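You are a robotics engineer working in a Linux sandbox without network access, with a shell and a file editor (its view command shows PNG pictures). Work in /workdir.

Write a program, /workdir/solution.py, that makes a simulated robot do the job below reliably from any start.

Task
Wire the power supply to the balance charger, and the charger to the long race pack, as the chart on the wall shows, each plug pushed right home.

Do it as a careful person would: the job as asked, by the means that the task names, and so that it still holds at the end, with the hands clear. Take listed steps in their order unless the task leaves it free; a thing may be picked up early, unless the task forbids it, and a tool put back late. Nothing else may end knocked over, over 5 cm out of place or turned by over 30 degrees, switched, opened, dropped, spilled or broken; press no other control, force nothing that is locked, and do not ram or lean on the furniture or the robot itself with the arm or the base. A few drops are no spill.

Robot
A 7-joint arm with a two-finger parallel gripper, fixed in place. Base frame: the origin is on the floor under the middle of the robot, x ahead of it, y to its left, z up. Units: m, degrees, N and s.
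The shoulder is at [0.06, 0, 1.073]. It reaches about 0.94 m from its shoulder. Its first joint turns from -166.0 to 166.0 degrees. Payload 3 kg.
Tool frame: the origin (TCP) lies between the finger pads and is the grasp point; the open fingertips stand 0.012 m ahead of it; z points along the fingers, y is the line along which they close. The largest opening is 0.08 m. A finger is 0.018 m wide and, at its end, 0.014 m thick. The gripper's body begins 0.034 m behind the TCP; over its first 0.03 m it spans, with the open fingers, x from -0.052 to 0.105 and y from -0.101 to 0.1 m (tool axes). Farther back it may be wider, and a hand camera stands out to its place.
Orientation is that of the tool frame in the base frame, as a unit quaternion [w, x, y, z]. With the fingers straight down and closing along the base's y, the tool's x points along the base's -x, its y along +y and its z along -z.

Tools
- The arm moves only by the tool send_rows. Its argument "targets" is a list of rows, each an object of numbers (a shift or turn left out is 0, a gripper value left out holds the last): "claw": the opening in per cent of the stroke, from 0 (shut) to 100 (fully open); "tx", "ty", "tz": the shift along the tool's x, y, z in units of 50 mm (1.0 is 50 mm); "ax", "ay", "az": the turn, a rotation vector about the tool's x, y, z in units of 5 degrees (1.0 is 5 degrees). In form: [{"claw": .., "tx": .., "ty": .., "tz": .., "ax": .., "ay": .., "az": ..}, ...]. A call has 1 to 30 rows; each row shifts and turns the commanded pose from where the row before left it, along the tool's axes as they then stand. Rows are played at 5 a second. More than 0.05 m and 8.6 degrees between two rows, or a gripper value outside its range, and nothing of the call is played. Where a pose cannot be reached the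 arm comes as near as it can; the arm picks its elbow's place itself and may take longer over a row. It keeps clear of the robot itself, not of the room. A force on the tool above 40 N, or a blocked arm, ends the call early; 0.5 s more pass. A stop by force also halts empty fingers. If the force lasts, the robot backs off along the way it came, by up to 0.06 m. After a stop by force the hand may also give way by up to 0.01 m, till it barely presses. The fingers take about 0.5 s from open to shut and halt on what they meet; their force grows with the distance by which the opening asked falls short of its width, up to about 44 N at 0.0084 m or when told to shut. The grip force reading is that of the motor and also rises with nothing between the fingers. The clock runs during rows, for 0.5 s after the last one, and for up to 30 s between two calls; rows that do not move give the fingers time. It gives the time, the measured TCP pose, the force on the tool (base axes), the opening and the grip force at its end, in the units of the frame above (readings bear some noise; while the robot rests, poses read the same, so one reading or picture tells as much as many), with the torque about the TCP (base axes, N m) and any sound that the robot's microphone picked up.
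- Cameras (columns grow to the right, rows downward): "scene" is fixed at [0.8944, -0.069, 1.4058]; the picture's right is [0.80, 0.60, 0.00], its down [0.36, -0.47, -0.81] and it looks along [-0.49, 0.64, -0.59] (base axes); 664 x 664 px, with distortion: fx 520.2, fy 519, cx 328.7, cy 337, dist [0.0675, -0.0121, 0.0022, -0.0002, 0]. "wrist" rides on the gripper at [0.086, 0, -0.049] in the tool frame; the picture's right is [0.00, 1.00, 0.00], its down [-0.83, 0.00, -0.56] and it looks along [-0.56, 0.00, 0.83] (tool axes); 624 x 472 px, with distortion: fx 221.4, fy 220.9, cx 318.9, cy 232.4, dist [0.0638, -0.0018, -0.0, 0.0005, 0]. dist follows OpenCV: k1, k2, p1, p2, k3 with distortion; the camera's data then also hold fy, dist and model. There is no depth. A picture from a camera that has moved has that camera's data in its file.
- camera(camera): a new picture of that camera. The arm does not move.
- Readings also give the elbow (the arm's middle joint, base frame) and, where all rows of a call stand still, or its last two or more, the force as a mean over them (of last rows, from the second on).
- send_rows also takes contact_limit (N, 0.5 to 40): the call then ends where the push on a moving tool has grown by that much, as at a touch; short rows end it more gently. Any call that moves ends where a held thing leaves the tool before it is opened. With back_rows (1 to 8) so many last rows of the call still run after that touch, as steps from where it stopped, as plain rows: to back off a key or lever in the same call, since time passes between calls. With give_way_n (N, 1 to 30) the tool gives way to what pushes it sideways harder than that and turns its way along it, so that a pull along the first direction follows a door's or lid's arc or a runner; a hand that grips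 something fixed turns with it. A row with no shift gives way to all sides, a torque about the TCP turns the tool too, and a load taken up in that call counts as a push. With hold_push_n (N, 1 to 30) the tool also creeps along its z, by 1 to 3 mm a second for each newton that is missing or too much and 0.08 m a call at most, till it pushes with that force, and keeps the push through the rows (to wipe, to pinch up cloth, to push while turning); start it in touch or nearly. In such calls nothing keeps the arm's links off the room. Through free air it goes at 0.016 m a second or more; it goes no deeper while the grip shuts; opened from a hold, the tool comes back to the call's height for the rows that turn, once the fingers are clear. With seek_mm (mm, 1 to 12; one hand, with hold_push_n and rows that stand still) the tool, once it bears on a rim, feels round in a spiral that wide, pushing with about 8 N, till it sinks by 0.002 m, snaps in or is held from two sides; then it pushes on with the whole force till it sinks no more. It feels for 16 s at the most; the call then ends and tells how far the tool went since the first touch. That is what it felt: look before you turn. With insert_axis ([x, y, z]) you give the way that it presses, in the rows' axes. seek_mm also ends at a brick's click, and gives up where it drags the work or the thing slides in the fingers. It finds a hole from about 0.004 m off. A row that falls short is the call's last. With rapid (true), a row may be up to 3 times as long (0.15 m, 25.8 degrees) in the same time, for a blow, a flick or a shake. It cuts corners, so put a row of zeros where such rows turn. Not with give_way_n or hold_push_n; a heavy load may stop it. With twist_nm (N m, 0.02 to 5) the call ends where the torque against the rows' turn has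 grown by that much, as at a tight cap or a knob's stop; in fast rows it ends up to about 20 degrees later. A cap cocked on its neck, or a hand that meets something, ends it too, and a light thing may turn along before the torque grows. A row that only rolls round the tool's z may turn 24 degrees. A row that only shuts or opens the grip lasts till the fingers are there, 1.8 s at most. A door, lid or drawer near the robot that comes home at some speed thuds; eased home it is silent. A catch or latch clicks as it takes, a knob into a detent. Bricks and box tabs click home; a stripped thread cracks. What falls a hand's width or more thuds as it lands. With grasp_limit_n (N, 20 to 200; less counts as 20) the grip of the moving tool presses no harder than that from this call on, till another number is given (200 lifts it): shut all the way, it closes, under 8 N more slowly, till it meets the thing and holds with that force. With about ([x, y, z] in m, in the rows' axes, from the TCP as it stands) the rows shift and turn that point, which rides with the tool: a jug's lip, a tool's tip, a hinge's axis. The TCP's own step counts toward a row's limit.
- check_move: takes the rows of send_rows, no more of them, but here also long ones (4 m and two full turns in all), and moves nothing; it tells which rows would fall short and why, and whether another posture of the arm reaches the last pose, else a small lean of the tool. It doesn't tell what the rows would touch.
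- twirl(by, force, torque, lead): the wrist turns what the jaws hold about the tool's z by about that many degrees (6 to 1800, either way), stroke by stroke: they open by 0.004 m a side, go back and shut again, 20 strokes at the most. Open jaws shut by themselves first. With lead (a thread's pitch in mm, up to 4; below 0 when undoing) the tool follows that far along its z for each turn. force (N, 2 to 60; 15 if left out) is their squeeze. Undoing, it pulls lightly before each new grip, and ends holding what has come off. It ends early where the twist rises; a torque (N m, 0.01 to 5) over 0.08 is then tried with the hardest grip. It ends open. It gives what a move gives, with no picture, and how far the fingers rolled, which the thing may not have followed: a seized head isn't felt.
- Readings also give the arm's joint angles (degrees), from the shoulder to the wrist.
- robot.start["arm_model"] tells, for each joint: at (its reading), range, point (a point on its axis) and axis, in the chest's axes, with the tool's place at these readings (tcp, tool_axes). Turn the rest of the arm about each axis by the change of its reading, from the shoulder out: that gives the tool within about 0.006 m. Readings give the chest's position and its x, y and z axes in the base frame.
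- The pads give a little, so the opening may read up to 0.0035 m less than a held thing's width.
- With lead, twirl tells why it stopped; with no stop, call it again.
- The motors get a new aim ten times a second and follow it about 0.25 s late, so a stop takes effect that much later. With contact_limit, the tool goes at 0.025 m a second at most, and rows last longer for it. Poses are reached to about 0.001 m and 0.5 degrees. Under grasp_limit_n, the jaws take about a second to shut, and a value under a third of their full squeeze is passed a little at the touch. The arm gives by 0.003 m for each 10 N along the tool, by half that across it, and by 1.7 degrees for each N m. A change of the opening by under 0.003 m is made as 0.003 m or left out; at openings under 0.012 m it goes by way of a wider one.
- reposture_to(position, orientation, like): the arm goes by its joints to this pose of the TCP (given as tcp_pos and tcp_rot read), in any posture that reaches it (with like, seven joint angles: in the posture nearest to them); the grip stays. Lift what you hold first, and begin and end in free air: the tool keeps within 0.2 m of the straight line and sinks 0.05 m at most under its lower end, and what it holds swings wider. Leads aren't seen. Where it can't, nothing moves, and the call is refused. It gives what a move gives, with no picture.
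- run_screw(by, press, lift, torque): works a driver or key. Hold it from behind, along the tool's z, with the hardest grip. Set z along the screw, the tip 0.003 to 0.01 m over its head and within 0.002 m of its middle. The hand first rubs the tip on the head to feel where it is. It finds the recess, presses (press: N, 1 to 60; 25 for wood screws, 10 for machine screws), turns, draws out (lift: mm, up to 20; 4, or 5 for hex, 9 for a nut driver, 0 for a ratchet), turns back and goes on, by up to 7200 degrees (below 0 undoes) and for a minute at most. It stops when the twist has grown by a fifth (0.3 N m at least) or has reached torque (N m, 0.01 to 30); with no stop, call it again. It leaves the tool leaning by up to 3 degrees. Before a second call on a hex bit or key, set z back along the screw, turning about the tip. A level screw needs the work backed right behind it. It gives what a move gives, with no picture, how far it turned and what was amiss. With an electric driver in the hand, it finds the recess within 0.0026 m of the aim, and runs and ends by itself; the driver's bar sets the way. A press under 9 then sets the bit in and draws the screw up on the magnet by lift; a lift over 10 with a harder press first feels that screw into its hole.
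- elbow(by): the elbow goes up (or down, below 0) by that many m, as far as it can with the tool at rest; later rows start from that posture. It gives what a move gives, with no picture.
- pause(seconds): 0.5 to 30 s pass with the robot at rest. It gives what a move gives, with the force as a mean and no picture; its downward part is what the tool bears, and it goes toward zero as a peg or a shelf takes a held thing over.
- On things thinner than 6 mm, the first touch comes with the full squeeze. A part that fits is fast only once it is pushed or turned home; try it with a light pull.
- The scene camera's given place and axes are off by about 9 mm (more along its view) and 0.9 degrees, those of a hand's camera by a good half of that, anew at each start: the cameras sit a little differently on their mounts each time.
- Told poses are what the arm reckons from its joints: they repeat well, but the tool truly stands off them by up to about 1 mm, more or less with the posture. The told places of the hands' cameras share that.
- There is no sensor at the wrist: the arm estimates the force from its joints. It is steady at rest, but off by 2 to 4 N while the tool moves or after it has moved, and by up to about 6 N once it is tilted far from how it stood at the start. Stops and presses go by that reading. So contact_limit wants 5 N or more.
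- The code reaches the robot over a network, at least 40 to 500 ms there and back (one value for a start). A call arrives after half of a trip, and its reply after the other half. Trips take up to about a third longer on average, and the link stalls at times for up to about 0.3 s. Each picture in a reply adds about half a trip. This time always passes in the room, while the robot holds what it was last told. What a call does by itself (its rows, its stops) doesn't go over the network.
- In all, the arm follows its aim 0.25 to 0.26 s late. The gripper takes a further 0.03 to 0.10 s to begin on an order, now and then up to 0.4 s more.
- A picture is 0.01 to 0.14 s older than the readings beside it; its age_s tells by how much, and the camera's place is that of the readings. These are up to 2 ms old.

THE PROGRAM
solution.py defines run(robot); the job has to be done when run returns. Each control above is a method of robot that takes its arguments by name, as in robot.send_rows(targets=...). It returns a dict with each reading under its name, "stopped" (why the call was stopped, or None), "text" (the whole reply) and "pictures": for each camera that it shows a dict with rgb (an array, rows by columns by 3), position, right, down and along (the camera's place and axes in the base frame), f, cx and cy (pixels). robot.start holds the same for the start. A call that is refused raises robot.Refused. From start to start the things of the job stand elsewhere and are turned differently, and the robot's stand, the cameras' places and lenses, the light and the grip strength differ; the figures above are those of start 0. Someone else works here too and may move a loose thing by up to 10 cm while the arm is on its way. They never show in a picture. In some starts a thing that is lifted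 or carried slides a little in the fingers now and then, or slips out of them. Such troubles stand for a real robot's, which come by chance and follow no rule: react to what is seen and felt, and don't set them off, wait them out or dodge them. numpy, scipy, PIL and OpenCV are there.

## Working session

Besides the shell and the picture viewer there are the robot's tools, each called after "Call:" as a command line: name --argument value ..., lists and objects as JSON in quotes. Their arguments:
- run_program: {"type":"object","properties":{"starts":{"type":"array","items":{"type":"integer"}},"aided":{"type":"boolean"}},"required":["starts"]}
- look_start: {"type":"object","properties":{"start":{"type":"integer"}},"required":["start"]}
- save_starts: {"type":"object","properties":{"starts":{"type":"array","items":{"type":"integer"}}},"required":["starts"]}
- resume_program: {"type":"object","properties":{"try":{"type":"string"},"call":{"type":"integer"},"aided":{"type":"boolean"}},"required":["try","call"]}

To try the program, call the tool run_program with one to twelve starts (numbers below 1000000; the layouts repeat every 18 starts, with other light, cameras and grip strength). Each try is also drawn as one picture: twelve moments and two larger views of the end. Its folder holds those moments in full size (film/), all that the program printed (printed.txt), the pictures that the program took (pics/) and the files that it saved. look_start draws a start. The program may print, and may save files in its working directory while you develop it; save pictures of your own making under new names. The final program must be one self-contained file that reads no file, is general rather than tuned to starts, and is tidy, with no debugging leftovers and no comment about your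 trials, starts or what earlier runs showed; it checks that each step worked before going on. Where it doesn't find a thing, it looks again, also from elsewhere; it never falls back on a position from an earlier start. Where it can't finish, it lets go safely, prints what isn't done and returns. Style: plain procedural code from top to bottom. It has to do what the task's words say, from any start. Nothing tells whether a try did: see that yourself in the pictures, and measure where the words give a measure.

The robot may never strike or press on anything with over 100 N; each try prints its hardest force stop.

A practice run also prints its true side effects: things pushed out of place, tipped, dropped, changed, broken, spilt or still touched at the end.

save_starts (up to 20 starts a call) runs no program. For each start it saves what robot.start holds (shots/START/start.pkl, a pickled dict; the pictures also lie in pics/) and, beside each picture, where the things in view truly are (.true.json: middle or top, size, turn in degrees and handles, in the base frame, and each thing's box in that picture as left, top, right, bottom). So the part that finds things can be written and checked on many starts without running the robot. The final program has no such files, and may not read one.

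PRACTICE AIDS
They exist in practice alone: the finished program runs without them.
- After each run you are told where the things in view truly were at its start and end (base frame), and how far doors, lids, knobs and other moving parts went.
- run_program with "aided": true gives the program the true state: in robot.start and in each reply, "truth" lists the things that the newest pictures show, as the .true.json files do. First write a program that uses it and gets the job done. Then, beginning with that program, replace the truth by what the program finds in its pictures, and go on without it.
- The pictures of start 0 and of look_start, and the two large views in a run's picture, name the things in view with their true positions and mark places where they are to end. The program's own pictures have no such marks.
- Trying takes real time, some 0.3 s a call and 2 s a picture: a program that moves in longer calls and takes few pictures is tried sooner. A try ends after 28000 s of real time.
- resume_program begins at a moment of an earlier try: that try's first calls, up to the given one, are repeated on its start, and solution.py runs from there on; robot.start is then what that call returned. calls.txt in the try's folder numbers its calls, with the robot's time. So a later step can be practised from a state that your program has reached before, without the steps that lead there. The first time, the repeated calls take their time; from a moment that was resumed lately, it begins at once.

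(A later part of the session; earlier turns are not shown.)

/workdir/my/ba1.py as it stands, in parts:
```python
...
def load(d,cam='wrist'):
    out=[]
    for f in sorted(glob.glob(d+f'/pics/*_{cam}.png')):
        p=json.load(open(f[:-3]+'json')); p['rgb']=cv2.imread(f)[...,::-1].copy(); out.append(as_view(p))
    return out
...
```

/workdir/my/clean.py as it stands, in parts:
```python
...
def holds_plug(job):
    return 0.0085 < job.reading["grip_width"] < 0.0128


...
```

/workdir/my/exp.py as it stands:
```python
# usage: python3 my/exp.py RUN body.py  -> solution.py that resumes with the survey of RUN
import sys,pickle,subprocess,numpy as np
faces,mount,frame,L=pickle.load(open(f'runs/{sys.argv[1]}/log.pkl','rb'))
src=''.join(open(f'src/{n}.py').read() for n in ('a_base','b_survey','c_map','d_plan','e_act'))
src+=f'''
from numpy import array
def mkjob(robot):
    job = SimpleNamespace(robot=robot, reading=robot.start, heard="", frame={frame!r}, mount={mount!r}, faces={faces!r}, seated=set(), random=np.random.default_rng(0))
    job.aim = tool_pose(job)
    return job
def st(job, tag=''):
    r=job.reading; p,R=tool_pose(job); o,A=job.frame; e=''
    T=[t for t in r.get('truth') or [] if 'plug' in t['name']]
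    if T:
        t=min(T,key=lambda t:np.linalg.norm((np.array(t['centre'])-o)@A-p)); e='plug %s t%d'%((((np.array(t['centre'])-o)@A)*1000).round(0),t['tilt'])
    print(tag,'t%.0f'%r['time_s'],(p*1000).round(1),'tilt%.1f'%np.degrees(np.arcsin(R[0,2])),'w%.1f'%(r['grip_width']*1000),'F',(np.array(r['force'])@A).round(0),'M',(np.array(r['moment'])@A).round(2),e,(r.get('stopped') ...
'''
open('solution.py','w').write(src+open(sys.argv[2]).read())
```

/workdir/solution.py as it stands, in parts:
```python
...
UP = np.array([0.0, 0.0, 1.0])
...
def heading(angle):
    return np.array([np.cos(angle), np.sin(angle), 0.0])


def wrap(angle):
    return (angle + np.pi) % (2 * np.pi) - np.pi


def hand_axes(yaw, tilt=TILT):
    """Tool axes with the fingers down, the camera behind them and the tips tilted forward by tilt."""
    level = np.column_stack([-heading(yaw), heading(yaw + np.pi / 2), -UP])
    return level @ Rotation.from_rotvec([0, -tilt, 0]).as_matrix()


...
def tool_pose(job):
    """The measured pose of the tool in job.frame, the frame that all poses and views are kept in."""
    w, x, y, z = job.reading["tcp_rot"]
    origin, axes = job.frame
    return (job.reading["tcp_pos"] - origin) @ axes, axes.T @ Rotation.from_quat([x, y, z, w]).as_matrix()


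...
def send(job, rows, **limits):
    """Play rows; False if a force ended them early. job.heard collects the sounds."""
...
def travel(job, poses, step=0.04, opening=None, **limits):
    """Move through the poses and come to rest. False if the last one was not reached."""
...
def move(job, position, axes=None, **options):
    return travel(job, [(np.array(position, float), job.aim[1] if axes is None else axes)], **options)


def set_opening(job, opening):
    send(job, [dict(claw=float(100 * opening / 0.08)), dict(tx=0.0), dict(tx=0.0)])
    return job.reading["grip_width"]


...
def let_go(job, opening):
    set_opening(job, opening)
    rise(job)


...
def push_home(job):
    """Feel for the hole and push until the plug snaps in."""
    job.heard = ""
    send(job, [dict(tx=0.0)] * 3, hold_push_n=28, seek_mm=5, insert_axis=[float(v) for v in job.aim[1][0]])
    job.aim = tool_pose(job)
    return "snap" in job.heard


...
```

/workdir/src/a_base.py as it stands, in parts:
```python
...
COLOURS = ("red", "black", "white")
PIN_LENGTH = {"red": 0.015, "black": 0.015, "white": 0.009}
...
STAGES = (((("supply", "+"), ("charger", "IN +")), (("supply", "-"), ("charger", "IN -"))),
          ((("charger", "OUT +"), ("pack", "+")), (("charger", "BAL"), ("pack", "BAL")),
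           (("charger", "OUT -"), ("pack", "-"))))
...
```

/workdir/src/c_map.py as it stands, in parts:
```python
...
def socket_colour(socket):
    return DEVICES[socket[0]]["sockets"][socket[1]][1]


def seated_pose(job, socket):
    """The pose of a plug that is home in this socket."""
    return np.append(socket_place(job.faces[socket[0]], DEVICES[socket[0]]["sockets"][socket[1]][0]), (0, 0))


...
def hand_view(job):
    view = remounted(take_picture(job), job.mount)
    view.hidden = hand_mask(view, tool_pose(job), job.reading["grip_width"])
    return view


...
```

```bash
cd /workdir && cat > my/exp2.py <<'EOF'
# solution.py = library + body; job set up from the logged survey of whichever start it is
import sys,pickle,json,numpy as np
S={}
for s in (0,4,7,11,13,15):
    faces,mount,frame,L=pickle.load(open(f'runs/007_start{s}/log.pkl','rb'))
    S[tuple(json.load(open(f'shots/{s}/pics/000_scene.json'))['position'])]=(faces,mount,frame)
src=''.join(open(f'src/{n}.py').read() for n in ('a_base','b_survey','c_map','d_plan','e_act'))
src+=f'''
from numpy import array
S={S!r}
_F=[]
def P(*a):
    if not _F: _F.append(open('dev.txt','w'))
    print(*a,file=_F[0],flush=True)
def mkjob(robot):
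    c=np.array(robot.start['pictures']['scene']['position'])
    faces,mount,frame=S[min(S,key=lambda k:np.linalg.norm(c-k))]
    job = SimpleNamespace(robot=robot, reading=robot.start, heard="", frame=frame, mount=mount, faces=faces, seated=set(), random=np.random.default_rng(0))
    job.aim = tool_pose(job)
    return job
def plugs(job,colour=None):
    o,A=job.frame
    return [np.r_[(np.array(t['centre'])-o)@A, wrap(np.radians(t['yaw']+90)-np.arctan2(A[1,0],A[0,0])), t['tilt']-90] for t in job.reading.get('truth') or [] if 'plug' in t['name'] and (colour is None or colour in t['name'])]
def near(job,p,colour=None):
    return min(plugs(job,colour),key=lambda t:np.linalg.norm(t[:3]-p))
def inhand(job):
    p,R=tool_pose(job); t=near(job,p); d=t[:3]-p
    return '%4.0f %3.0f %3d %4.1f'%(1000*d@heading(t[3]),1000*d[2],t[4],1000*job.reading['grip_width'])
'''
open('solution.py','w').write(src+open(sys.argv[1]).read())
EOF
cat > my/e2.py <<'EOF'
def pick(job,t,tilt,h,lim):
    g=t[:3]-0.0105*heading(t[3]); g[2]=h; R=hand_axes(t[3],np.radians(tilt))
    move(job,np.append(g[:2],0.08),R,opening=0.02); move(job,g+0.02*UP); move(job,g,step=0.0025,contact_limit=6)
    send(job,[dict(claw=0.0),dict(tx=0.0),dict(tx=0.0)],grasp_limit_n=lim)
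    return g,R
def run(robot):
    job=mkjob(robot); rg=np.random.default_rng(int(job.frame[0][0]*1e4))
    move(job,(-0.2,0.12,0.22),hand_axes(0))
    r=sorted(plugs(job,'red'),key=lambda t:-t[1])[:2]
    g,R=pick(job,r[1],8,0.0145,200)
    R0=hand_axes(0)
    travel(job,[(np.append(g[:2],0.074),R),(np.array([-0.06,0,0.074]),R0),(np.array([-0.04,0,0.051]),R0)])
    P('first',push_home(job)); let_go(job,0.018)
    move(job,(-0.15,0.17,0.2)); at=r[0][:3]
    C=[(8,0.0145,200),(8,0.0135,200),(0,0.014,200),(0,0.0128,200),(8,0.0145,20),(0,0.0135,20)]
    for i in range(36):
        tilt,h,lim=C[i%6]
        t=near(job,at,'red')
        if t[2]>0.012 or t[0]>-0.05: P('lost',t); break
        g,R=pick(job,t,tilt,h,lim); o=[inhand(job)]; z=tool_pose(job)[0][2]
        move(job,np.append(g[:2],0.074)); o.append(inhand(job))
        R0=hand_axes(0,np.radians(tilt))
        travel(job,[(np.array([-0.07,0.153,0.074]),R0),(np.array([-0.055,0.153,0.055]),R0)]); o.append(inhand(job))
        robot.pause(seconds=3); send(job,[dict(tx=0.0)]); o.append(inhand(job))
        at=np.array([rg.uniform(-0.16,-0.11),rg.uniform(0.17,0.23),0.017]); R=hand_axes(rg.uniform(-0.3,1.3),np.radians(tilt))
        travel(job,[(np.append(at[:2],0.06),R),(at+0.01*UP,R)]); move(job,at,step=0.003,contact_limit=8)
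        P(tilt,h*1000,lim,'z%.1f y%3.0f p%d |'%(z*1000,np.degrees(t[3]),t[4]),' |'.join(o))
        set_opening(job,0.02); move(job,np.append(at[:2],0.1))
EOF
python3 my/exp2.py my/e2.py; python3 -c "import solution"
```

```text
(no output)
```

Call:
run_program --starts '[0,7,15,11]' --aided true

```text
start 0: the program ran to its end; ended at 830 s after 442 calls; force stops 0; side effects: none; picture: runs/014_start0/film.png
truly, at the start (base frame, m): red charging lead middle [0.129, 0.648, 0.753]; red lead plug middle [0.158, 0.759, 0.755], turned -37.0 degrees; red lead plug middle [0.226, 0.708, 0.755], turned -37.0 degrees; black charging lead middle [0.187, 0.458, 0.751]; black lead plug middle [0.261, 0.544, 0.755], turned -62.0 degrees; black lead plug middle [0.3, 0.47, 0.755], turned -62.0 degrees; red charging lead middle [0.358, 0.414, 0.753]; red lead plug middle [0.347, 0.528, 0.755], turned -16.0 degrees; red lead plug middle [0.428, 0.505, 0.755], turned -16.0 degrees; white charging lead middle [0.505, 0.354, 0.753]; white lead plug middle [0.554, 0.453, 0.755], turned -48.0 degrees; white lead plug middle [0.61, 0.391, 0.755], turned -48.0 degrees; black charging lead middle [0.438, 0.273, 0.753]; black lead plug middle [0.528, 0.343, 0.756], turned -74.0 degrees; black lead plug middle [0.552, 0.262, 0.755], turned -74.0 degrees
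truly, at the end (base frame, m): red charging lead middle [0.23, 0.618, 0.763]; red lead plug middle [0.141, 0.734, 0.755], turned -8.0 degrees; red lead plug middle [0.376, 0.662, 0.792], turned -45.0 degrees; black charging lead middle [0.187, 0.458, 0.751]; black lead plug middle [0.261, 0.544, 0.755], turned -62.0 degrees; black lead plug middle [0.3, 0.47, 0.755], turned -62.0 degrees; red charging lead middle [0.358, 0.414, 0.753]; red lead plug middle [0.347, 0.528, 0.755], turned -16.0 degrees; red lead plug middle [0.428, 0.505, 0.755], turned -16.0 degrees; white charging lead middle [0.505, 0.354, 0.753]; white lead plug middle [0.554, 0.453, 0.755], turned -48.0 degrees; white lead plug middle [0.61, 0.391, 0.755], turned -48.0 degrees; black charging lead middle [0.438, 0.273, 0.753]; black lead plug middle [0.528, 0.343, 0.756], turned -74.0 degrees; black lead plug middle [0.552, 0.262, 0.755], turned -74.0 degrees

start 7: the program ran to its end; ended at 846 s after 442 calls; force stops 0; side effects: none; picture: runs/014_start7/film.png
truly, at the start (base frame, m): red charging lead middle [0.126, 0.64, 0.753]; red lead plug middle [0.151, 0.752, 0.755], turned -34.0 degrees; red lead plug middle [0.22, 0.704, 0.755], turned -34.0 degrees; black charging lead middle [0.219, 0.514, 0.753]; black lead plug middle [0.274, 0.614, 0.755], turned -50.0 degrees; black lead plug middle [0.327, 0.549, 0.755], turned -50.0 degrees; red charging lead middle [0.357, 0.381, 0.753]; red lead plug middle [0.388, 0.491, 0.755], turned -37.0 degrees; red lead plug middle [0.455, 0.44, 0.755], turned -37.0 degrees; white charging lead middle [0.549, 0.295, 0.753]; white lead plug middle [0.561, 0.399, 0.755], turned -30.0 degrees; white lead plug middle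 [0.634, 0.357, 0.755], turned -30.0 degrees; black charging lead middle [0.398, 0.26, 0.752]; black lead plug middle [0.481, 0.338, 0.755], turned -69.0 degrees; black lead plug middle [0.512, 0.259, 0.755], turned -69.0 degrees
truly, at the end (base frame, m): red charging lead middle [0.281, 0.566, 0.765]; red lead plug middle [0.198, 0.68, 0.756], turned -7.0 degrees; red lead plug middle [0.411, 0.626, 0.792], turned -45.0 degrees; black charging lead middle [0.219, 0.514, 0.752]; black lead plug middle [0.273, 0.614, 0.755], turned -50.0 degrees; black lead plug middle [0.327, 0.549, 0.755], turned -50.0 degrees; red charging lead middle [0.357, 0.381, 0.753]; red lead plug middle [0.388, 0.491, 0.755], turned -37.0 degrees; red lead plug middle [0.455, 0.44, 0.755], turned -37.0 degrees; white charging lead middle [0.549, 0.295, 0.753]; white lead plug middle [0.561, 0.399, 0.755], turned -30.0 degrees; white lead plug middle [0.634, 0.357, 0.755], turned -30.0 degrees; black charging lead middle [0.398, 0.26, 0.752]; black lead plug middle [0.481, 0.338, 0.755], turned -69.0 degrees; black lead plug middle [0.512, 0.259, 0.755], turned -69.0 degrees

start 15: the program ran to its end; ended at 969 s after 442 calls; force stops 0; side effects: none; picture: runs/014_start15/film.png
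truly, at the start (base frame, m): red charging lead middle [-0.09, 0.624, 0.752]; red lead plug middle [-0.008, 0.703, 0.755], turned -68.0 degrees; red lead plug middle [0.024, 0.625, 0.755], turned -68.0 degrees; black charging lead middle [0.096, 0.611, 0.753]; black lead plug middle [0.191, 0.673, 0.755], turned -79.0 degrees; black lead plug middle [0.208, 0.59, 0.755], turned -79.0 degrees; red charging lead middle [0.243, 0.439, 0.753]; red lead plug middle [0.276, 0.548, 0.755], turned -39.0 degrees; red lead plug middle [0.342, 0.496, 0.755], turned -39.0 degrees; white charging lead middle [0.348, 0.309, 0.753]; white lead plug middle [0.375, 0.417, 0.755], turned -36.0 degrees; white lead plug middle [0.442, 0.367, 0.755], turned -36.0 degrees; black charging lead middle [0.303, 0.216, 0.752]; black lead plug middle [0.347, 0.32, 0.756], turned -45.0 degrees; black lead plug middle [0.408, 0.262, 0.755], turned -45.0 degrees; teal club t-shirt middle [0.676, 0.049, 0.798], its own corners (two of the hem, then the upper outer ends) [[0.748, -0.012, 0.757], [0.655, 0.043, 0.756], [0.824, 0.084, 0.766], [0.682, -0.042, 0.755]], the middle of its top edge [0.62, 0.15, 0.758], 12% lying open
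truly, at the end (base frame, m): red charging lead middle [0.126, 0.59, 0.765]; red lead plug middle [0.028, 0.712, 0.755], turned 3.0 degrees; black charging lead middle [0.092, 0.608, 0.753]; black lead plug middle [0.182, 0.672, 0.755], turned -80.0 degrees; red charging lead middle [0.243, 0.439, 0.753]; red lead plug middle [0.342, 0.496, 0.755], turned -39.0 degrees; white charging lead middle [0.348, 0.309, 0.753]; white lead plug middle [0.375, 0.417, 0.755], turned -36.0 degrees; white lead plug middle [0.442, 0.367, 0.755], turned -36.0 degrees; black charging lead middle [0.303, 0.216, 0.752]

start 11: the program ran to its end; ended at 934 s after 442 calls; force stops 21, the hardest at 40 N; side effects: none; picture: runs/014_start11/film.png
truly, at the start (base frame, m): red charging lead middle [0.123, 0.632, 0.753]; red lead plug middle [0.14, 0.745, 0.755], turned -30.0 degrees; red lead plug middle [0.213, 0.702, 0.755], turned -30.0 degrees; black charging lead middle [0.213, 0.552, 0.753]; black lead plug middle [0.246, 0.661, 0.755], turned -39.0 degrees; black lead plug middle [0.312, 0.608, 0.755], turned -39.0 degrees; red charging lead middle [0.286, 0.427, 0.753]; red lead plug middle [0.341, 0.528, 0.755], turned -49.0 degrees; red lead plug middle [0.394, 0.462, 0.755], turned -52.0 degrees; white charging lead middle [0.307, 0.339, 0.754]; white lead plug middle [0.393, 0.4, 0.755], turned -78.0 degrees; white lead plug middle [0.421, 0.325, 0.755], turned -76.0 degrees; black charging lead middle [0.557, 0.217, 0.753]; black lead plug middle [0.614, 0.315, 0.755], turned -52.0 degrees; black lead plug middle [0.666, 0.249, 0.755], turned -52.0 degrees; teal club t-shirt middle [0.746, 0.049, 0.798], its own corners (two of the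 hem, then the upper outer ends) [[0.819, -0.012, 0.757], [0.726, 0.043, 0.756], [0.895, 0.084, 0.766], [0.753, -0.042, 0.755]], the middle of its top edge [0.691, 0.15, 0.758], 12% lying open
truly, at the end (base frame, m): red charging lead middle [0.208, 0.603, 0.764]; red lead plug middle [0.144, 0.744, 0.755], turned 15.0 degrees; red lead plug middle [0.34, 0.626, 0.792], turned -45.0 degrees; black charging lead middle [0.213, 0.552, 0.753]; black lead plug middle [0.246, 0.661, 0.755], turned -39.0 degrees; black lead plug middle [0.312, 0.608, 0.755], turned -39.0 degrees; red charging lead middle [0.286, 0.427, 0.753]; red lead plug middle [0.341, 0.528, 0.755], turned -49.0 degrees; red lead plug middle [0.394, 0.462, 0.755], turned -52.0 degrees; white charging lead middle [0.307, 0.339, 0.754]; white lead plug middle [0.393, 0.4, 0.755], turned -78.0 degrees; white lead plug middle [0.421, 0.325, 0.755], turned -76.0 degrees; black charging lead middle [0.557, 0.217, 0.753]; black lead plug middle [0.614, 0.315, 0.755], turned -52.0 degrees; black lead plug middle [0.666, 0.249, 0.755], turned -52.0 degrees
```

```bash
cd /workdir; cat runs/014_start{0,7,15,11}/dev.txt | grep -v first | sort -s -k1,1n -k2,2n -k3,3n | python3 -c "
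import sys,collections
G=collections.defaultdict(list)
for l in sys.stdin:
    h,*s=l.split('|'); h=h.split(); G[' '.join(h[:3])].append((h[3],[x.split() for x in s]))
for k,v in G.items():
    print(k)
    print('   '+' ; '.join(z[1:]+' '+('%s,%s,%s'%tuple(s[0][1:]))+('' if s[0][1:]==s[-1][1:] else '>%s,%s,%s'%tuple(s[-1][1:])) for z,s in v))
"
```

```text
0 12.8 200
   13.5 -7,0,10.8>-7,1,10.8 ; 13.5 -8,0,10.8>-7,0,10.8 ; 15.0 -8,1,10.8>-11,1,9.6 ; 13.3 -7,0,10.8>-6,0,10.8 ; 13.3 -7,0,10.8 ; 14.4 -8,2,10.8 ; 12.9 -6,0,10.9>-6,0,10.1 ; 13.0 -6,0,10.6 ; 14.8 -8,0,10.4>-7,0,10.4 ; 13.1 -7,0,10.4>-6,0,10.1 ; 15.6 -7,0,10.1 ; 13.1 -7,0,10.1>-6,0,10.1 ; 13.1 -8,0,11.0>-7,0,11.0 ; 13.1 -7,1,11.0 ; 16.2 -10,0,10.6>-10,1,10.6 ; 13.1 -8,0,10.6>-49,0,0.0 ; 13.5 -7,0,10.6>-8,0,10.6 ; 13.6 -7,0,10.6>-12,-1,9.5 ; 50.8 -45,0,0.0>-49,0,0.0 ; 45.2 -39,0,0.0>-49,0,0.0 ; 50.2 -44,0,0.0>-49,0,0.0 ; 50.1 -44,0,0.0>-49,0,0.0 ; 50.0 -44,0,0.0>-49,0,0.0 ; 45.3 -40,0,0.0>-49,0,0.0
0 13.5 20
   13.4 -7,0,11.2>-7,1,11.2 ; 14.5 -9,0,11.2 ; 15.2 -9,0,11.2>-8,0,11.2 ; 13.4 -8,0,11.2 ; 14.5 -9,0,11.2 ; 14.1 -8,0,11.2 ; 13.9 -7,0,11.2 ; 14.6 -8,0,10.4>-7,0,10.4 ; 16.1 -10,0,10.1>-9,3,10.1 ; 14.7 -8,0,10.1>-8,2,10.1 ; 16.3 -10,0,10.1 ; 14.6 -7,0,10.1>-7,4,10.1 ; 13.5 -7,0,11.0 ; 13.6 -7,1,11.0 ; 13.6 -8,0,11.0>-7,0,11.0 ; 14.2 -8,0,11.0>-7,0,11.0 ; 16.4 -9,-6,11.0 ; 14.1 -8,0,11.0 ; 45.5 -40,0,0.0>-49,0,0.0 ; 45.2 -39,0,0.0>-47,0,0.0 ; 51.2 -45,0,0.0>-49,0,0.0 ; 50.2 -44,0,0.0>-49,0,0.0 ; 46.2 -40,0,0.0>-49,0,0.0 ; 51.6 -46,0,0.0>-49,0,0.0
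0 14.0 200
   13.8 -8,0,10.8 ; 15.0 -8,1,10.8>-8,2,10.8 ; 15.7 -9,2,10.8 ; 16.4 -11,0,10.8>-11,3,10.8 ; 14.6 -8,0,10.8 ; 14.8 -8,1,10.8 ; 14.3 -7,0,10.1>-6,0,10.1 ; 14.4 -8,0,10.4>-7,0,10.4 ; 15.8 -9,0,10.1>-9,7,9.8 ; 16.5 -9,1,10.1>-9,1,9.8 ; 15.5 -9,1,10.4>-13,1,9.5 ; 13.7 -7,0,10.4>-7,0,10.1 ; 13.3 -7,-1,11.0 ; 16.1 -10,0,10.6>-10,1,9.5 ; 15.8 -10,0,10.6>-10,1,10.6 ; 16.1 -11,-1,10.6>-10,0,10.6 ; 14.5 -8,0,10.6 ; 14.4 -8,1,10.6>-9,1,10.6 ; 46.1 -40,0,0.0>-49,0,0.0 ; 45.6 -40,0,0.0>-49,0,0.0 ; 46.6 -41,0,0.0>-49,0,0.0 ; 50.4 -45,0,0.0>-49,0,0.0 ; 50.0 -44,0,0.0>-49,0,0.0 ; 51.1 -45,0,0.0>-49,0,0.0
8 13.5 200
   14.6 -8,0,10.8 ; 14.5 -8,0,10.8>-8,1,10.8 ; 14.5 -8,1,10.8>-7,1,10.8 ; 15.8 -9,2,10.8>-8,2,10.8 ; 14.6 -8,0,10.8 ; 15.0 -7,3,10.8 ; 14.0 -7,2,10.9 ; 14.2 -8,0,10.6>-7,0,10.6 ; 14.6 -8,0,9.8>-7,0,9.8 ; 15.6 -8,2,10.1 ; 15.9 -9,0,10.1 ; 14.1 -8,0,10.4>-7,0,10.1 ; 14.1 -8,-1,11.0>-7,-1,11.0 ; 14.3 -8,0,11.0 ; 18.9 -12,0,9.5>-13,0,9.5 ; 14.1 -8,0,11.0>-8,1,11.0 ; 14.5 -8,1,10.6 ; 14.1 -8,1,10.6>-9,1,10.6 ; 45.1 -39,0,0.0>-49,0,0.0 ; 49.9 -44,0,0.0>-48,0,0.0 ; 51.1 -45,0,0.0>-48,0,0.0 ; 52.8 -47,0,0.0>-48,0,0.0 ; 52.8 -47,0,0.0>-49,0,0.0 ; 46.8 -41,0,0.0>-49,0,0.0
8 14.5 20
   14.6 -9,0,11.2>-7,20,11.2 ; 15.5 -9,1,11.2 ; 16.8 -11,0,11.2>-10,0,11.2 ; 14.4 -9,0,11.2 ; 15.6 -9,0,11.2>-9,1,11.2 ; 14.9 -8,0,11.2>-9,0,11.2 ; 14.5 -8,0,11.2>-48,0,0.0 ; 15.5 -9,0,10.1>-8,0,10.1 ; 16.2 -10,0,10.4>-9,0,10.1 ; 15.8 -9,0,10.1 ; 17.1 -11,0,10.1>-10,0,10.1 ; 14.6 -8,0,10.1>-8,-1,10.1 ; 15.0 -9,-1,11.0 ; 14.1 -8,0,11.4>-8,0,11.0 ; 14.6 -9,-1,11.0>-49,0,0.0 ; 14.6 -9,0,11.0 ; 18.3 -12,0,10.6>-13,0,9.9 ; 15.0 -10,0,11.0>-9,0,11.0 ; 49.5 -44,0,0.0>-49,0,0.0 ; 51.1 -45,0,0.0>-48,0,0.0 ; 46.5 -41,0,0.0>-49,0,0.0 ; 46.6 -41,0,0.0>-49,0,0.0 ; 46.0 -40,0,0.0>-49,0,0.0 ; 50.8 -45,0,0.0>-49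,0,0.0
8 14.5 200
   14.5 -8,0,10.8>-8,1,10.8 ; 14.9 -8,1,10.8 ; 15.6 -9,1,10.8 ; 16.7 -10,1,10.8 ; 14.2 -8,0,10.8 ; 15.3 -10,0,10.8>-9,0,10.8 ; 14.3 -8,1,10.9 ; 15.0 -8,0,10.6>-8,0,10.1 ; 15.6 -9,0,9.8>-8,0,9.8 ; 16.9 -9,1,10.4>-11,1,9.8 ; 16.4 -9,0,9.8 ; 17.5 -10,1,9.8 ; 14.3 -8,1,10.6 ; 14.8 -8,0,10.6>-12,3,9.5 ; 14.9 -8,0,10.6>-9,0,10.6 ; 14.3 -8,1,10.6 ; 14.6 -8,0,10.6>-12,1,9.5 ; 14.0 -8,0,10.6>-9,0,10.6 ; 50.3 -45,0,0.0>-49,0,0.0 ; 50.2 -44,0,0.0>-49,0,0.0 ; 45.8 -40,0,0.0>-49,0,0.0 ; 51.3 -46,0,0.0>-49,0,0.0 ; 46.3 -41,0,0.0>-49,0,0.0 ; 52.0 -46,0,0.0>-49,0,0.0
```

```bash
cd /workdir && cat > my/e1.py <<'EOF'
def turned(p,R,deg):
    m=np.array([0,p[1],0.042]); Q=Rotation.from_rotvec([0,np.radians(deg),0]).as_matrix()
    return m+Q@(p-m),Q@R
def push(job,n=28):
    send(job,[dict(tx=0.0)]*8,hold_push_n=n,insert_axis=[float(v) for v in job.aim[1][0]]); h=job.heard; st(job,'push'); job.aim=tool_pose(job)
    return 'snap' in h
def run(robot):
    job=mkjob(robot); st(job,'start')
    p,R=job.aim
    move(job,p+(0,0,0.0495-p[2]),step=0.001); st(job,'raised')
    set_opening(job,0.015); st(job,'open')
    p=np.array([-0.027,p[1],0.050]); R=hand_axes(0)
    move(job,*turned(p,R,-4),step=0.002); st(job,'moved')
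    set_opening(job,0); st(job,'shut')
    for a in (0,2,4,-2):
        p[0]=tool_pose(job)[0][0]
        move(job,*turned(p,R,a),step=0.002); st(job,'turned')
        if push(job): break
EOF
python3 my/exp.py 007_start0 my/e1.py
```

```text
(no output)
```

Call:
resume_program --try "007_start0" --call 82 --aided true

```text
start 0: the program ran to its end; ended at 213 s after 12 calls; force stops 1, the hardest at 40 N; side effects: none; picture: runs/015_start0/film.png
truly, at the start (base frame, m): red charging lead middle [0.129, 0.648, 0.753]; red lead plug middle [0.158, 0.759, 0.755], turned -37.0 degrees; red lead plug middle [0.226, 0.708, 0.755], turned -37.0 degrees; black charging lead middle [0.187, 0.458, 0.751]; black lead plug middle [0.261, 0.544, 0.755], turned -62.0 degrees; black lead plug middle [0.3, 0.47, 0.755], turned -62.0 degrees; red charging lead middle [0.358, 0.414, 0.753]; red lead plug middle [0.347, 0.528, 0.755], turned -16.0 degrees; red lead plug middle [0.428, 0.505, 0.755], turned -16.0 degrees; white charging lead middle [0.505, 0.354, 0.753]; white lead plug middle [0.554, 0.453, 0.755], turned -48.0 degrees; white lead plug middle [0.61, 0.391, 0.755], turned -48.0 degrees; black charging lead middle [0.438, 0.273, 0.753]; black lead plug middle [0.528, 0.343, 0.756], turned -74.0 degrees; black lead plug middle [0.552, 0.262, 0.755], turned -74.0 degrees
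truly, at the end (base frame, m): red charging lead middle [0.26, 0.625, 0.763]; red lead plug middle [0.262, 0.755, 0.755], turned -23.0 degrees; red lead plug middle [0.376, 0.661, 0.792], turned -45.0 degrees; black charging lead middle [0.187, 0.458, 0.751]; black lead plug middle [0.261, 0.544, 0.755], turned -62.0 degrees; black lead plug middle [0.3, 0.47, 0.755], turned -62.0 degrees; red charging lead middle [0.358, 0.414, 0.753]; red lead plug middle [0.347, 0.528, 0.755], turned -16.0 degrees; red lead plug middle [0.428, 0.505, 0.755], turned -16.0 degrees; white charging lead middle [0.505, 0.354, 0.753]; white lead plug middle [0.554, 0.453, 0.755], turned -48.0 degrees; white lead plug middle [0.61, 0.391, 0.755], turned -48.0 degrees; black charging lead middle [0.438, 0.273, 0.753]; black lead plug middle [0.528, 0.343, 0.756], turned -74.0 degrees; black lead plug middle [0.552, 0.262, 0.755], turned -74.0 degrees
start t194 [-32.1 153.6  46.3] tilt6.0 w9.6 F [-3. -1.  1.] M [ 0.01 -0.01 -0.19] plug [-16. 154.  40.] t100  it sank and bears again, or is held from two sides;  
raised t195 [-32.1 153.6  46.5] tilt5.8 w9.6 F [-3.  0. -2.] M [ 0.03  0.1  -0.19] plug [-16. 154.  40.] t100  
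open t197 [-31.3 153.3  49.6] tilt6.4 w15.6 F [-1.  0.  0.] M [-0.01 -0.04 -0.18] plug [-19. 147.   6.] t90  
moved t198 [-27.1 153.1  47.9] tilt12.0 w15.6 F [-0.  0.  0.] M [-0.06  0.04 -0.09] plug [-19. 147.   6.] t90  
shut t200 [-26.9 153.3  48.3] tilt12.0 w0.0 F [-0.  0.  0.] M [-0.1   0.06 -0.11] plug [-19. 147.   6.] t90  
turned t201 [-25.7 154.   49.2] tilt7.9 w0.0 F [ 0. -1.  0.] M [ 0.08  0.09 -0.1 ] plug [-19. 147.   6.] t90  
push t202 [ -8.9 153.9  49.8] tilt7.9 w0.0 F [-0.  0.  0.] M [-0.04 -0.01 -0.04] plug [-19. 147.   6.] t90  the force on the tool passed its limit at 40 N (the  
turned t204 [ -8.5 153.4  50.5] tilt6.1 w0.0 F [ 0.  1. -0.] M [-0.05  0.05 -0.03] plug [-19. 147.   6.] t90  
push t206 [ -8.1 153.7  50.9] tilt5.0 w0.0 F [-27.  -7.   6.] M [-0.14  0.21 -0.18] plug [-19. 147.   6.] t90  
turned t207 [ -7.9 153.9  50.9] tilt4.0 w0.0 F [-32.  -8.   9.] M [-0.21  0.24 -0.2 ] plug [-19. 147.   6.] t90  
push t209 [ -8.  154.   50.9] tilt4.3 w0.0 F [-26.  -6.   7.] M [-0.21  0.18 -0.19] plug [-19. 147.   6.] t90  
turned t210 [ -9.1 154.4  50.1] tilt9.8 w0.8 F [-26.  -4.   6.] M [-0.18  0.13 -0.25] plug [-19. 147.   6.] t90  
push t213 [ -9.  154.3  50.1] tilt9.7 w0.8 F [-29.  -5.   7.] M [-0.19  0.16 -0.26] plug [-19. 147.   6.] t90
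```

```bash
cd /workdir && cat > my/e1.py <<'EOF'
def run(robot):
    job=mkjob(robot); st(job,'start')
    p,R=job.aim
    for i in range(1,7):
        ok=move(job,p-i*0.004*heading(0),step=0.002); st(job,'%d'%i)
        job.aim=p-i*0.004*heading(0),R
EOF
python3 my/exp.py 007_start4 my/e1.py
```

```text
(no output)
```

Call:
resume_program --try "007_start4" --call 82 --aided true

```text
start 4: the program ran to its end; ended at 218 s after 6 calls; force stops 0; side effects: charge black b is still touched; picture: runs/016_start4/film.png
truly, at the start (base frame, m): red charging lead middle [0.416, 0.511, 0.753]; red lead plug middle [0.516, 0.566, 0.755], turned -83.0 degrees; red lead plug middle [0.526, 0.482, 0.755], turned -83.0 degrees; black charging lead middle [0.438, 0.408, 0.753]; black lead plug middle [0.55, 0.388, 0.755], turned -122.0 degrees; black lead plug middle [0.506, 0.316, 0.755], turned -122.0 degrees; red charging lead middle [0.388, 0.17, 0.753]; red lead plug middle [0.484, 0.232, 0.755], turned -79.0 degrees; red lead plug middle [0.5, 0.149, 0.755], turned -79.0 degrees; white charging lead middle [0.379, 0.066, 0.753]; white lead plug middle [0.474, 0.112, 0.755], turned -90.0 degrees; white lead plug middle [0.489, 0.028, 0.755], turned -87.0 degrees; black charging lead middle [0.37, 0.044, 0.753]; black lead plug middle [0.483, 0.062, 0.755], turned -102.0 degrees; black lead plug middle [0.463, -0.02, 0.755], turned -103.0 degrees
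truly, at the end (base frame, m): red charging lead middle [0.416, 0.511, 0.753]; red lead plug middle [0.516, 0.566, 0.755], turned -83.0 degrees; red lead plug middle [0.526, 0.482, 0.755], turned -83.0 degrees; black charging lead middle [0.47, 0.348, 0.77]; black lead plug middle [0.583, 0.415, 0.792], turned -90.0 degrees; black lead plug middle [0.553, 0.264, 0.79], turned -88.0 degrees; red charging lead middle [0.388, 0.17, 0.753]; red lead plug middle [0.484, 0.232, 0.755], turned -79.0 degrees; red lead plug middle [0.5, 0.149, 0.755], turned -79.0 degrees; white charging lead middle [0.379, 0.066, 0.753]; white lead plug middle [0.474, 0.112, 0.755], turned -90.0 degrees; white lead plug middle [0.489, 0.028, 0.755], turned -87.0 degrees; black charging lead middle [0.37, 0.044, 0.753]; black lead plug middle [0.483, 0.062, 0.755], turned -102.0 degrees; black lead plug middle [0.463, -0.02, 0.755], turned -103.0 degrees
start t208 [-24.6 -38.5  45.8] tilt4.9 w9.9 F [-2. -2. -0.] M [ 0.09 -0.09 -0.07] plug [-14. -39.  42.] t94  it sank and bears again, or is held from two sides;  
1 t210 [-24.7 -38.5  45.7] tilt5.2 w9.9 F [ 9.  0. -4.] M [ 0.1  -0.1  -0.03] plug [-14. -39.  42.] t94  
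2 t211 [-31.7 -38.6  45.4] tilt5.0 w9.9 F [-1. -2. -0.] M [ 0.23 -0.17  0.03] plug [-22. -39.  42.] t94  
3 t213 [-36.1 -38.6  45. ] tilt5.0 w9.9 F [-0. -1.  0.] M [ 0.16 -0.11  0.02] plug [-26. -39.  41.] t94  
4 t214 [-40.7 -38.7  45.3] tilt5.0 w9.9 F [-0. -2. -0.] M [ 0.21 -0.09 -0.09] plug [-30. -39.  41.] t94  
5 t216 [-44.2 -38.1  45.2] tilt5.0 w9.9 F [-2. -1.  0.] M [ 0.15 -0.21 -0.09] plug [-34. -39.  41.] t94  
6 t218 [-48.3 -38.5  45.1] tilt5.0 w9.9 F [-2. -2.  1.] M [ 0.25 -0.12 -0.02] plug [-38. -39.  41.] t94
```

```bash
cd /workdir && cat > my/e3.py <<'EOF'
import pickle
def run(robot):
    job=mkjob(robot); rg=np.random.default_rng(int(job.frame[0][0]*1e4)); D=[]
    job.seated=set()
    for i in range(27):
        colour=COLOURS[i%3]
        move(job,(-0.25,-0.1+0.15*rg.uniform(-1,1),0.25),hand_axes(0))
        T=plugs(job); c=[t for t in plugs(job,colour) if -0.27<t[0]<-0.05 and t[2]<0.008 and abs(t[3])<1.5 and sorted(np.linalg.norm(t[:2]-q[:2]) for q in T)[1]>0.035]
        if not c: continue
        t=c[rg.integers(len(c))]
        tilt=rg.choice([8,8,8,2,14,-2,4]); h=rg.uniform(0.0135,0.0155)+(0.0008 if tilt>10 else 0); lat=rg.choice([0,0.001,-0.001,0.002,-0.002]); dep=0.018+rg.uniform(-0.002,0.002)
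        g=t[:3]+((0.0105 if colour=='white' else 0.0075)-dep)*heading(t[3])+lat*heading(t[3]+np.pi/2); g[2]=h; R=hand_axes(t[3],np.radians(tilt))
        move(job,np.append(g[:2],0.1),R,opening=0.02); move(job,g+0.02*UP); ok=move(job,g,step=0.0025,contact_limit=6); z0=tool_pose(job)[0][2]; stopped=bool(job.reading['stopped'])
        set_opening(job,0); o=[inhand(job)]; z1=tool_pose(job)[0][2]
        if holds_plug(job):
            move(job,np.append(g[:2],0.074))
            S=[s for st in STAGES for l in st for s in l if socket_colour(s)==colour]; s=min(S,key=lambda s:abs(seated_pose(job,s)[1]-g[1]))
            ready=seated_pose(job,s)[:3]+(-0.018-PIN_LENGTH[colour]-0.008,0,0.009); R0=hand_axes(0)
            for k,p in enumerate([np.array([-0.06,ready[1],0.074]),ready]):
                move(job,p,R0); v=hand_view(job); q,Q=tool_pose(job); v.rgb=cv2.imencode('.png',v.rgb)[1]; v.hidden=None
                D.append(dict(view=v,tool=(q,Q),t=near(job,q,colour),colour=colour,w=job.reading['grip_width'],k=k,dep=dep)); o.append(inhand(job))
            travel(job,[(np.array([-0.06,ready[1],0.074]),R0),(np.append(g[:2],0.074),R),(g+0.012*UP,R)]); move(job,g+0.002*UP,step=0.003,contact_limit=8)
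        P(colour[0],'tilt',tilt,'lat%.0f h%.1f z%.1f%s z%.1f |'%(lat*1000,h*1000,z0*1000,'!' if stopped else ' ',z1*1000),' |'.join(o))
        set_opening(job,0.02); move(job,np.append(g[:2],0.1),contact_limit=10)
    pickle.dump(D,open('d.pkl','wb'))
EOF
python3 my/exp2.py my/e3.py; python3 -c "import solution"
```

```text
(no output)
```

Call:
run_program --starts '[0,4,7,13,15]' --aided true

```text
start 0: the program ran to its end; ended at 446 s after 261 calls; force stops 2, the hardest at 40 N; side effects: none; picture: runs/017_start0/film.png
truly, at the start (base frame, m): red charging lead middle [0.129, 0.648, 0.753]; red lead plug middle [0.158, 0.759, 0.755], turned -37.0 degrees; red lead plug middle [0.226, 0.708, 0.755], turned -37.0 degrees; black charging lead middle [0.187, 0.458, 0.751]; black lead plug middle [0.261, 0.544, 0.755], turned -62.0 degrees; black lead plug middle [0.3, 0.47, 0.755], turned -62.0 degrees; red charging lead middle [0.358, 0.414, 0.753]; red lead plug middle [0.347, 0.528, 0.755], turned -16.0 degrees; red lead plug middle [0.428, 0.505, 0.755], turned -16.0 degrees; white charging lead middle [0.505, 0.354, 0.753]; white lead plug middle [0.554, 0.453, 0.755], turned -48.0 degrees; white lead plug middle [0.61, 0.391, 0.755], turned -48.0 degrees; black charging lead middle [0.438, 0.273, 0.753]; black lead plug middle [0.528, 0.343, 0.756], turned -74.0 degrees; black lead plug middle [0.552, 0.262, 0.755], turned -74.0 degrees
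truly, at the end (base frame, m): red charging lead middle [0.144, 0.648, 0.753]; red lead plug middle [0.16, 0.763, 0.755], turned -31.0 degrees; red lead plug middle [0.238, 0.713, 0.755], turned -30.0 degrees; black charging lead middle [0.17, 0.505, 0.752]; black lead plug middle [0.245, 0.613, 0.755], turned -53.0 degrees; black lead plug middle [0.284, 0.429, 0.755], turned -113.0 degrees; red charging lead middle [0.358, 0.432, 0.753]; red lead plug middle [0.337, 0.542, 0.755], turned -17.0 degrees; red lead plug middle [0.444, 0.522, 0.755], turned -27.0 degrees; white charging lead middle [0.506, 0.353, 0.753]; white lead plug middle [0.554, 0.453, 0.755], turned -48.0 degrees; white lead plug middle [0.61, 0.39, 0.755], turned -46.0 degrees; black charging lead middle [0.452, 0.266, 0.753]; black lead plug middle [0.525, 0.346, 0.756], turned -73.0 degrees; black lead plug middle [0.582, 0.234, 0.755], turned -92.0 degrees

start 4: the program ran to its end; ended at 744 s after 378 calls; force stops 1, the hardest at 40 N; side effects: none; picture: runs/017_start4/film.png
truly, at the start (base frame, m): red charging lead middle [0.416, 0.511, 0.753]; red lead plug middle [0.516, 0.566, 0.755], turned -83.0 degrees; red lead plug middle [0.526, 0.482, 0.755], turned -83.0 degrees; black charging lead middle [0.438, 0.408, 0.753]; black lead plug middle [0.55, 0.388, 0.755], turned -122.0 degrees; black lead plug middle [0.506, 0.316, 0.755], turned -122.0 degrees; red charging lead middle [0.388, 0.17, 0.753]; red lead plug middle [0.484, 0.232, 0.755], turned -79.0 degrees; red lead plug middle [0.5, 0.149, 0.755], turned -79.0 degrees; white charging lead middle [0.379, 0.066, 0.753]; white lead plug middle [0.474, 0.112, 0.755], turned -90.0 degrees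; white lead plug middle [0.489, 0.028, 0.755], turned -87.0 degrees; black charging lead middle [0.37, 0.044, 0.753]; black lead plug middle [0.483, 0.062, 0.755], turned -102.0 degrees; black lead plug middle [0.463, -0.02, 0.755], turned -103.0 degrees
truly, at the end (base frame, m): red charging lead middle [0.42, 0.502, 0.753]; red lead plug middle [0.518, 0.566, 0.755], turned -80.0 degrees; red lead plug middle [0.531, 0.474, 0.755], turned -78.0 degrees; black charging lead middle [0.427, 0.385, 0.753]; black lead plug middle [0.546, 0.385, 0.755], turned -104.0 degrees; black lead plug middle [0.508, 0.316, 0.755], turned -109.0 degrees; red charging lead middle [0.398, 0.187, 0.753]; red lead plug middle [0.5, 0.244, 0.755], turned -82.0 degrees; red lead plug middle [0.507, 0.141, 0.755], turned -92.0 degrees; white charging lead middle [0.432, 0.045, 0.754]; white lead plug middle [0.52, 0.125, 0.755], turned -65.0 degrees; white lead plug middle [0.538, 0.03, 0.755], turned -78.0 degrees; black charging lead middle [0.367, 0.055, 0.753]; black lead plug middle [0.482, 0.059, 0.755], turned -106.0 degrees; black lead plug middle [0.449, -0.027, 0.755], turned -118.0 degrees; laundry basket middle [0.485, -0.385, 0.795], turned 0.0 degrees

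start 7: the program ran to its end; ended at 669 s after 378 calls; force stops 0; side effects: none; picture: runs/017_start7/film.png
truly, at the start (base frame, m): red charging lead middle [0.126, 0.64, 0.753]; red lead plug middle [0.151, 0.752, 0.755], turned -34.0 degrees; red lead plug middle [0.22, 0.704, 0.755], turned -34.0 degrees; black charging lead middle [0.219, 0.514, 0.753]; black lead plug middle [0.274, 0.614, 0.755], turned -50.0 degrees; black lead plug middle [0.327, 0.549, 0.755], turned -50.0 degrees; red charging lead middle [0.357, 0.381, 0.753]; red lead plug middle [0.388, 0.491, 0.755], turned -37.0 degrees; red lead plug middle [0.455, 0.44, 0.755], turned -37.0 degrees; white charging lead middle [0.549, 0.295, 0.753]; white lead plug middle [0.561, 0.399, 0.755], turned -30.0 degrees; white lead plug middle [0.634, 0.357, 0.755], turned -30.0 degrees; black charging lead middle [0.398, 0.26, 0.752]; black lead plug middle [0.481, 0.338, 0.755], turned -69.0 degrees; black lead plug middle [0.512, 0.259, 0.755], turned -69.0 degrees
truly, at the end (base frame, m): red charging lead middle [0.162, 0.641, 0.753]; red lead plug middle [0.151, 0.759, 0.755], turned -17.0 degrees; red lead plug middle [0.244, 0.723, 0.755], turned -20.0 degrees; black charging lead middle [0.234, 0.507, 0.753]; black lead plug middle [0.274, 0.62, 0.755], turned -35.0 degrees; black lead plug middle [0.339, 0.55, 0.755], turned -48.0 degrees; red charging lead middle [0.352, 0.406, 0.753]; red lead plug middle [0.385, 0.516, 0.755], turned -38.0 degrees; red lead plug middle [0.469, 0.443, 0.755], turned -57.0 degrees; white charging lead middle [0.559, 0.289, 0.756]; white lead plug middle [0.564, 0.395, 0.755], turned -27.0 degrees; white lead plug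 middle [0.634, 0.357, 0.755], turned -21.0 degrees; black charging lead middle [0.389, 0.293, 0.752]; black lead plug middle [0.478, 0.362, 0.755], turned -74.0 degrees; black lead plug middle [0.507, 0.26, 0.755], turned -93.0 degrees; laundry basket middle [0.827, 0.071, 0.795], turned 45.0 degrees

start 13: the program ran to its end; ended at 512 s after 326 calls; force stops 2, the hardest at 40 N; side effects: none; picture: runs/017_start13/film.png
truly, at the start (base frame, m): red charging lead middle [-0.032, 0.522, 0.751]; red lead plug middle [0.026, 0.62, 0.755], turned -52.0 degrees; red lead plug middle [0.077, 0.554, 0.755], turned -52.0 degrees; black charging lead middle [0.135, 0.51, 0.753]; black lead plug middle [0.181, 0.609, 0.755], turned -46.0 degrees; black lead plug middle [0.239, 0.562, 0.755], turned -45.0 degrees; red charging lead middle [0.156, 0.504, 0.753]; red lead plug middle [0.223, 0.6, 0.755], turned -57.0 degrees; red lead plug middle [0.264, 0.526, 0.755], turned -52.0 degrees; white charging lead middle [0.29, 0.352, 0.753]; white lead plug middle [0.302, 0.462, 0.755], turned -29.0 degrees; white lead plug middle [0.376, 0.422, 0.755], turned -29.0 degrees; black charging lead middle [0.299, 0.259, 0.753]; black lead plug middle [0.39, 0.328, 0.755], turned -73.0 degrees; black lead plug middle [0.411, 0.247, 0.755], turned -75.0 degrees; teal club t-shirt middle [0.711, 0.014, 0.798], its own corners (two of the hem, then the upper outer ends) [[0.783, -0.047, 0.757], [0.69, 0.008, 0.756], [0.859, 0.048, 0.766], [0.718, -0.078, 0.755]], the middle of its top edge [0.656, 0.115, 0.758], 12% lying open
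truly, at the end (base frame, m): red charging lead middle [-0.024, 0.532, 0.752]; red lead plug middle [0.01, 0.641, 0.755], turned -40.0 degrees; red lead plug middle [0.104, 0.549, 0.755], turned -73.0 degrees; black charging lead middle [0.156, 0.498, 0.754]; black lead plug middle [0.184, 0.61, 0.755], turned -28.0 degrees; black lead plug middle [0.237, 0.567, 0.755], turned -27.0 degrees; red charging lead middle [0.18, 0.486, 0.753]; red lead plug middle [0.221, 0.603, 0.755], turned -37.0 degrees; red lead plug middle [0.27, 0.535, 0.755], turned -35.0 degrees; white charging lead middle [0.322, 0.361, 0.755]; white lead plug middle [0.397, 0.432, 0.765], turned -62.0 degrees; white lead plug middle [0.38, 0.431, 0.755], turned -20.0 degrees; black charging lead middle [0.307, 0.258, 0.753]; black lead plug middle [0.389, 0.339, 0.755], turned -62.0 degrees; black lead plug middle [0.425, 0.249, 0.755], turned -80.0 degrees

start 15: the program ran to its end; ended at 792 s after 378 calls; force stops 0; side effects: none; picture: runs/017_start15/film.png
truly, at the start (base frame, m): red charging lead middle [-0.09, 0.624, 0.752]; red lead plug middle [-0.008, 0.703, 0.755], turned -68.0 degrees; red lead plug middle [0.024, 0.625, 0.755], turned -68.0 degrees; black charging lead middle [0.096, 0.611, 0.753]; black lead plug middle [0.191, 0.673, 0.755], turned -79.0 degrees; black lead plug middle [0.208, 0.59, 0.755], turned -79.0 degrees; red charging lead middle [0.243, 0.439, 0.753]; red lead plug middle [0.276, 0.548, 0.755], turned -39.0 degrees; red lead plug middle [0.342, 0.496, 0.755], turned -39.0 degrees; white charging lead middle [0.348, 0.309, 0.753]; white lead plug middle [0.375, 0.417, 0.755], turned -36.0 degrees; white lead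 plug middle [0.442, 0.367, 0.755], turned -36.0 degrees; black charging lead middle [0.303, 0.216, 0.752]; black lead plug middle [0.347, 0.32, 0.756], turned -45.0 degrees; black lead plug middle [0.408, 0.262, 0.755], turned -45.0 degrees; teal club t-shirt middle [0.676, 0.049, 0.798], its own corners (two of the hem, then the upper outer ends) [[0.748, -0.012, 0.757], [0.655, 0.043, 0.756], [0.824, 0.084, 0.766], [0.682, -0.042, 0.755]], the middle of its top edge [0.62, 0.15, 0.758], 12% lying open
truly, at the end (base frame, m): red charging lead middle [-0.077, 0.638, 0.752]; red lead plug middle [-0.007, 0.752, 0.755], turned -41.0 degrees; red lead plug middle [0.039, 0.605, 0.755], turned -81.0 degrees; black charging lead middle [0.102, 0.591, 0.752]; black lead plug middle [0.191, 0.671, 0.755], turned -60.0 degrees; black lead plug middle [0.207, 0.595, 0.755], turned -66.0 degrees; red charging lead middle [0.242, 0.441, 0.753]; red lead plug middle [0.276, 0.549, 0.755], turned -41.0 degrees; red lead plug middle [0.342, 0.496, 0.755], turned -37.0 degrees; white charging lead middle [0.335, 0.358, 0.753]; white lead plug middle [0.393, 0.439, 0.755], turned -64.0 degrees; white lead plug middle [0.454, 0.379, 0.755], turned -61.0 degrees; black charging lead middle [0.31, 0.226, 0.752]; black lead plug middle [0.341, 0.346, 0.755], turned -30.0 degrees; black lead plug middle [0.413, 0.268, 0.755], turned -43.0 degrees
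```

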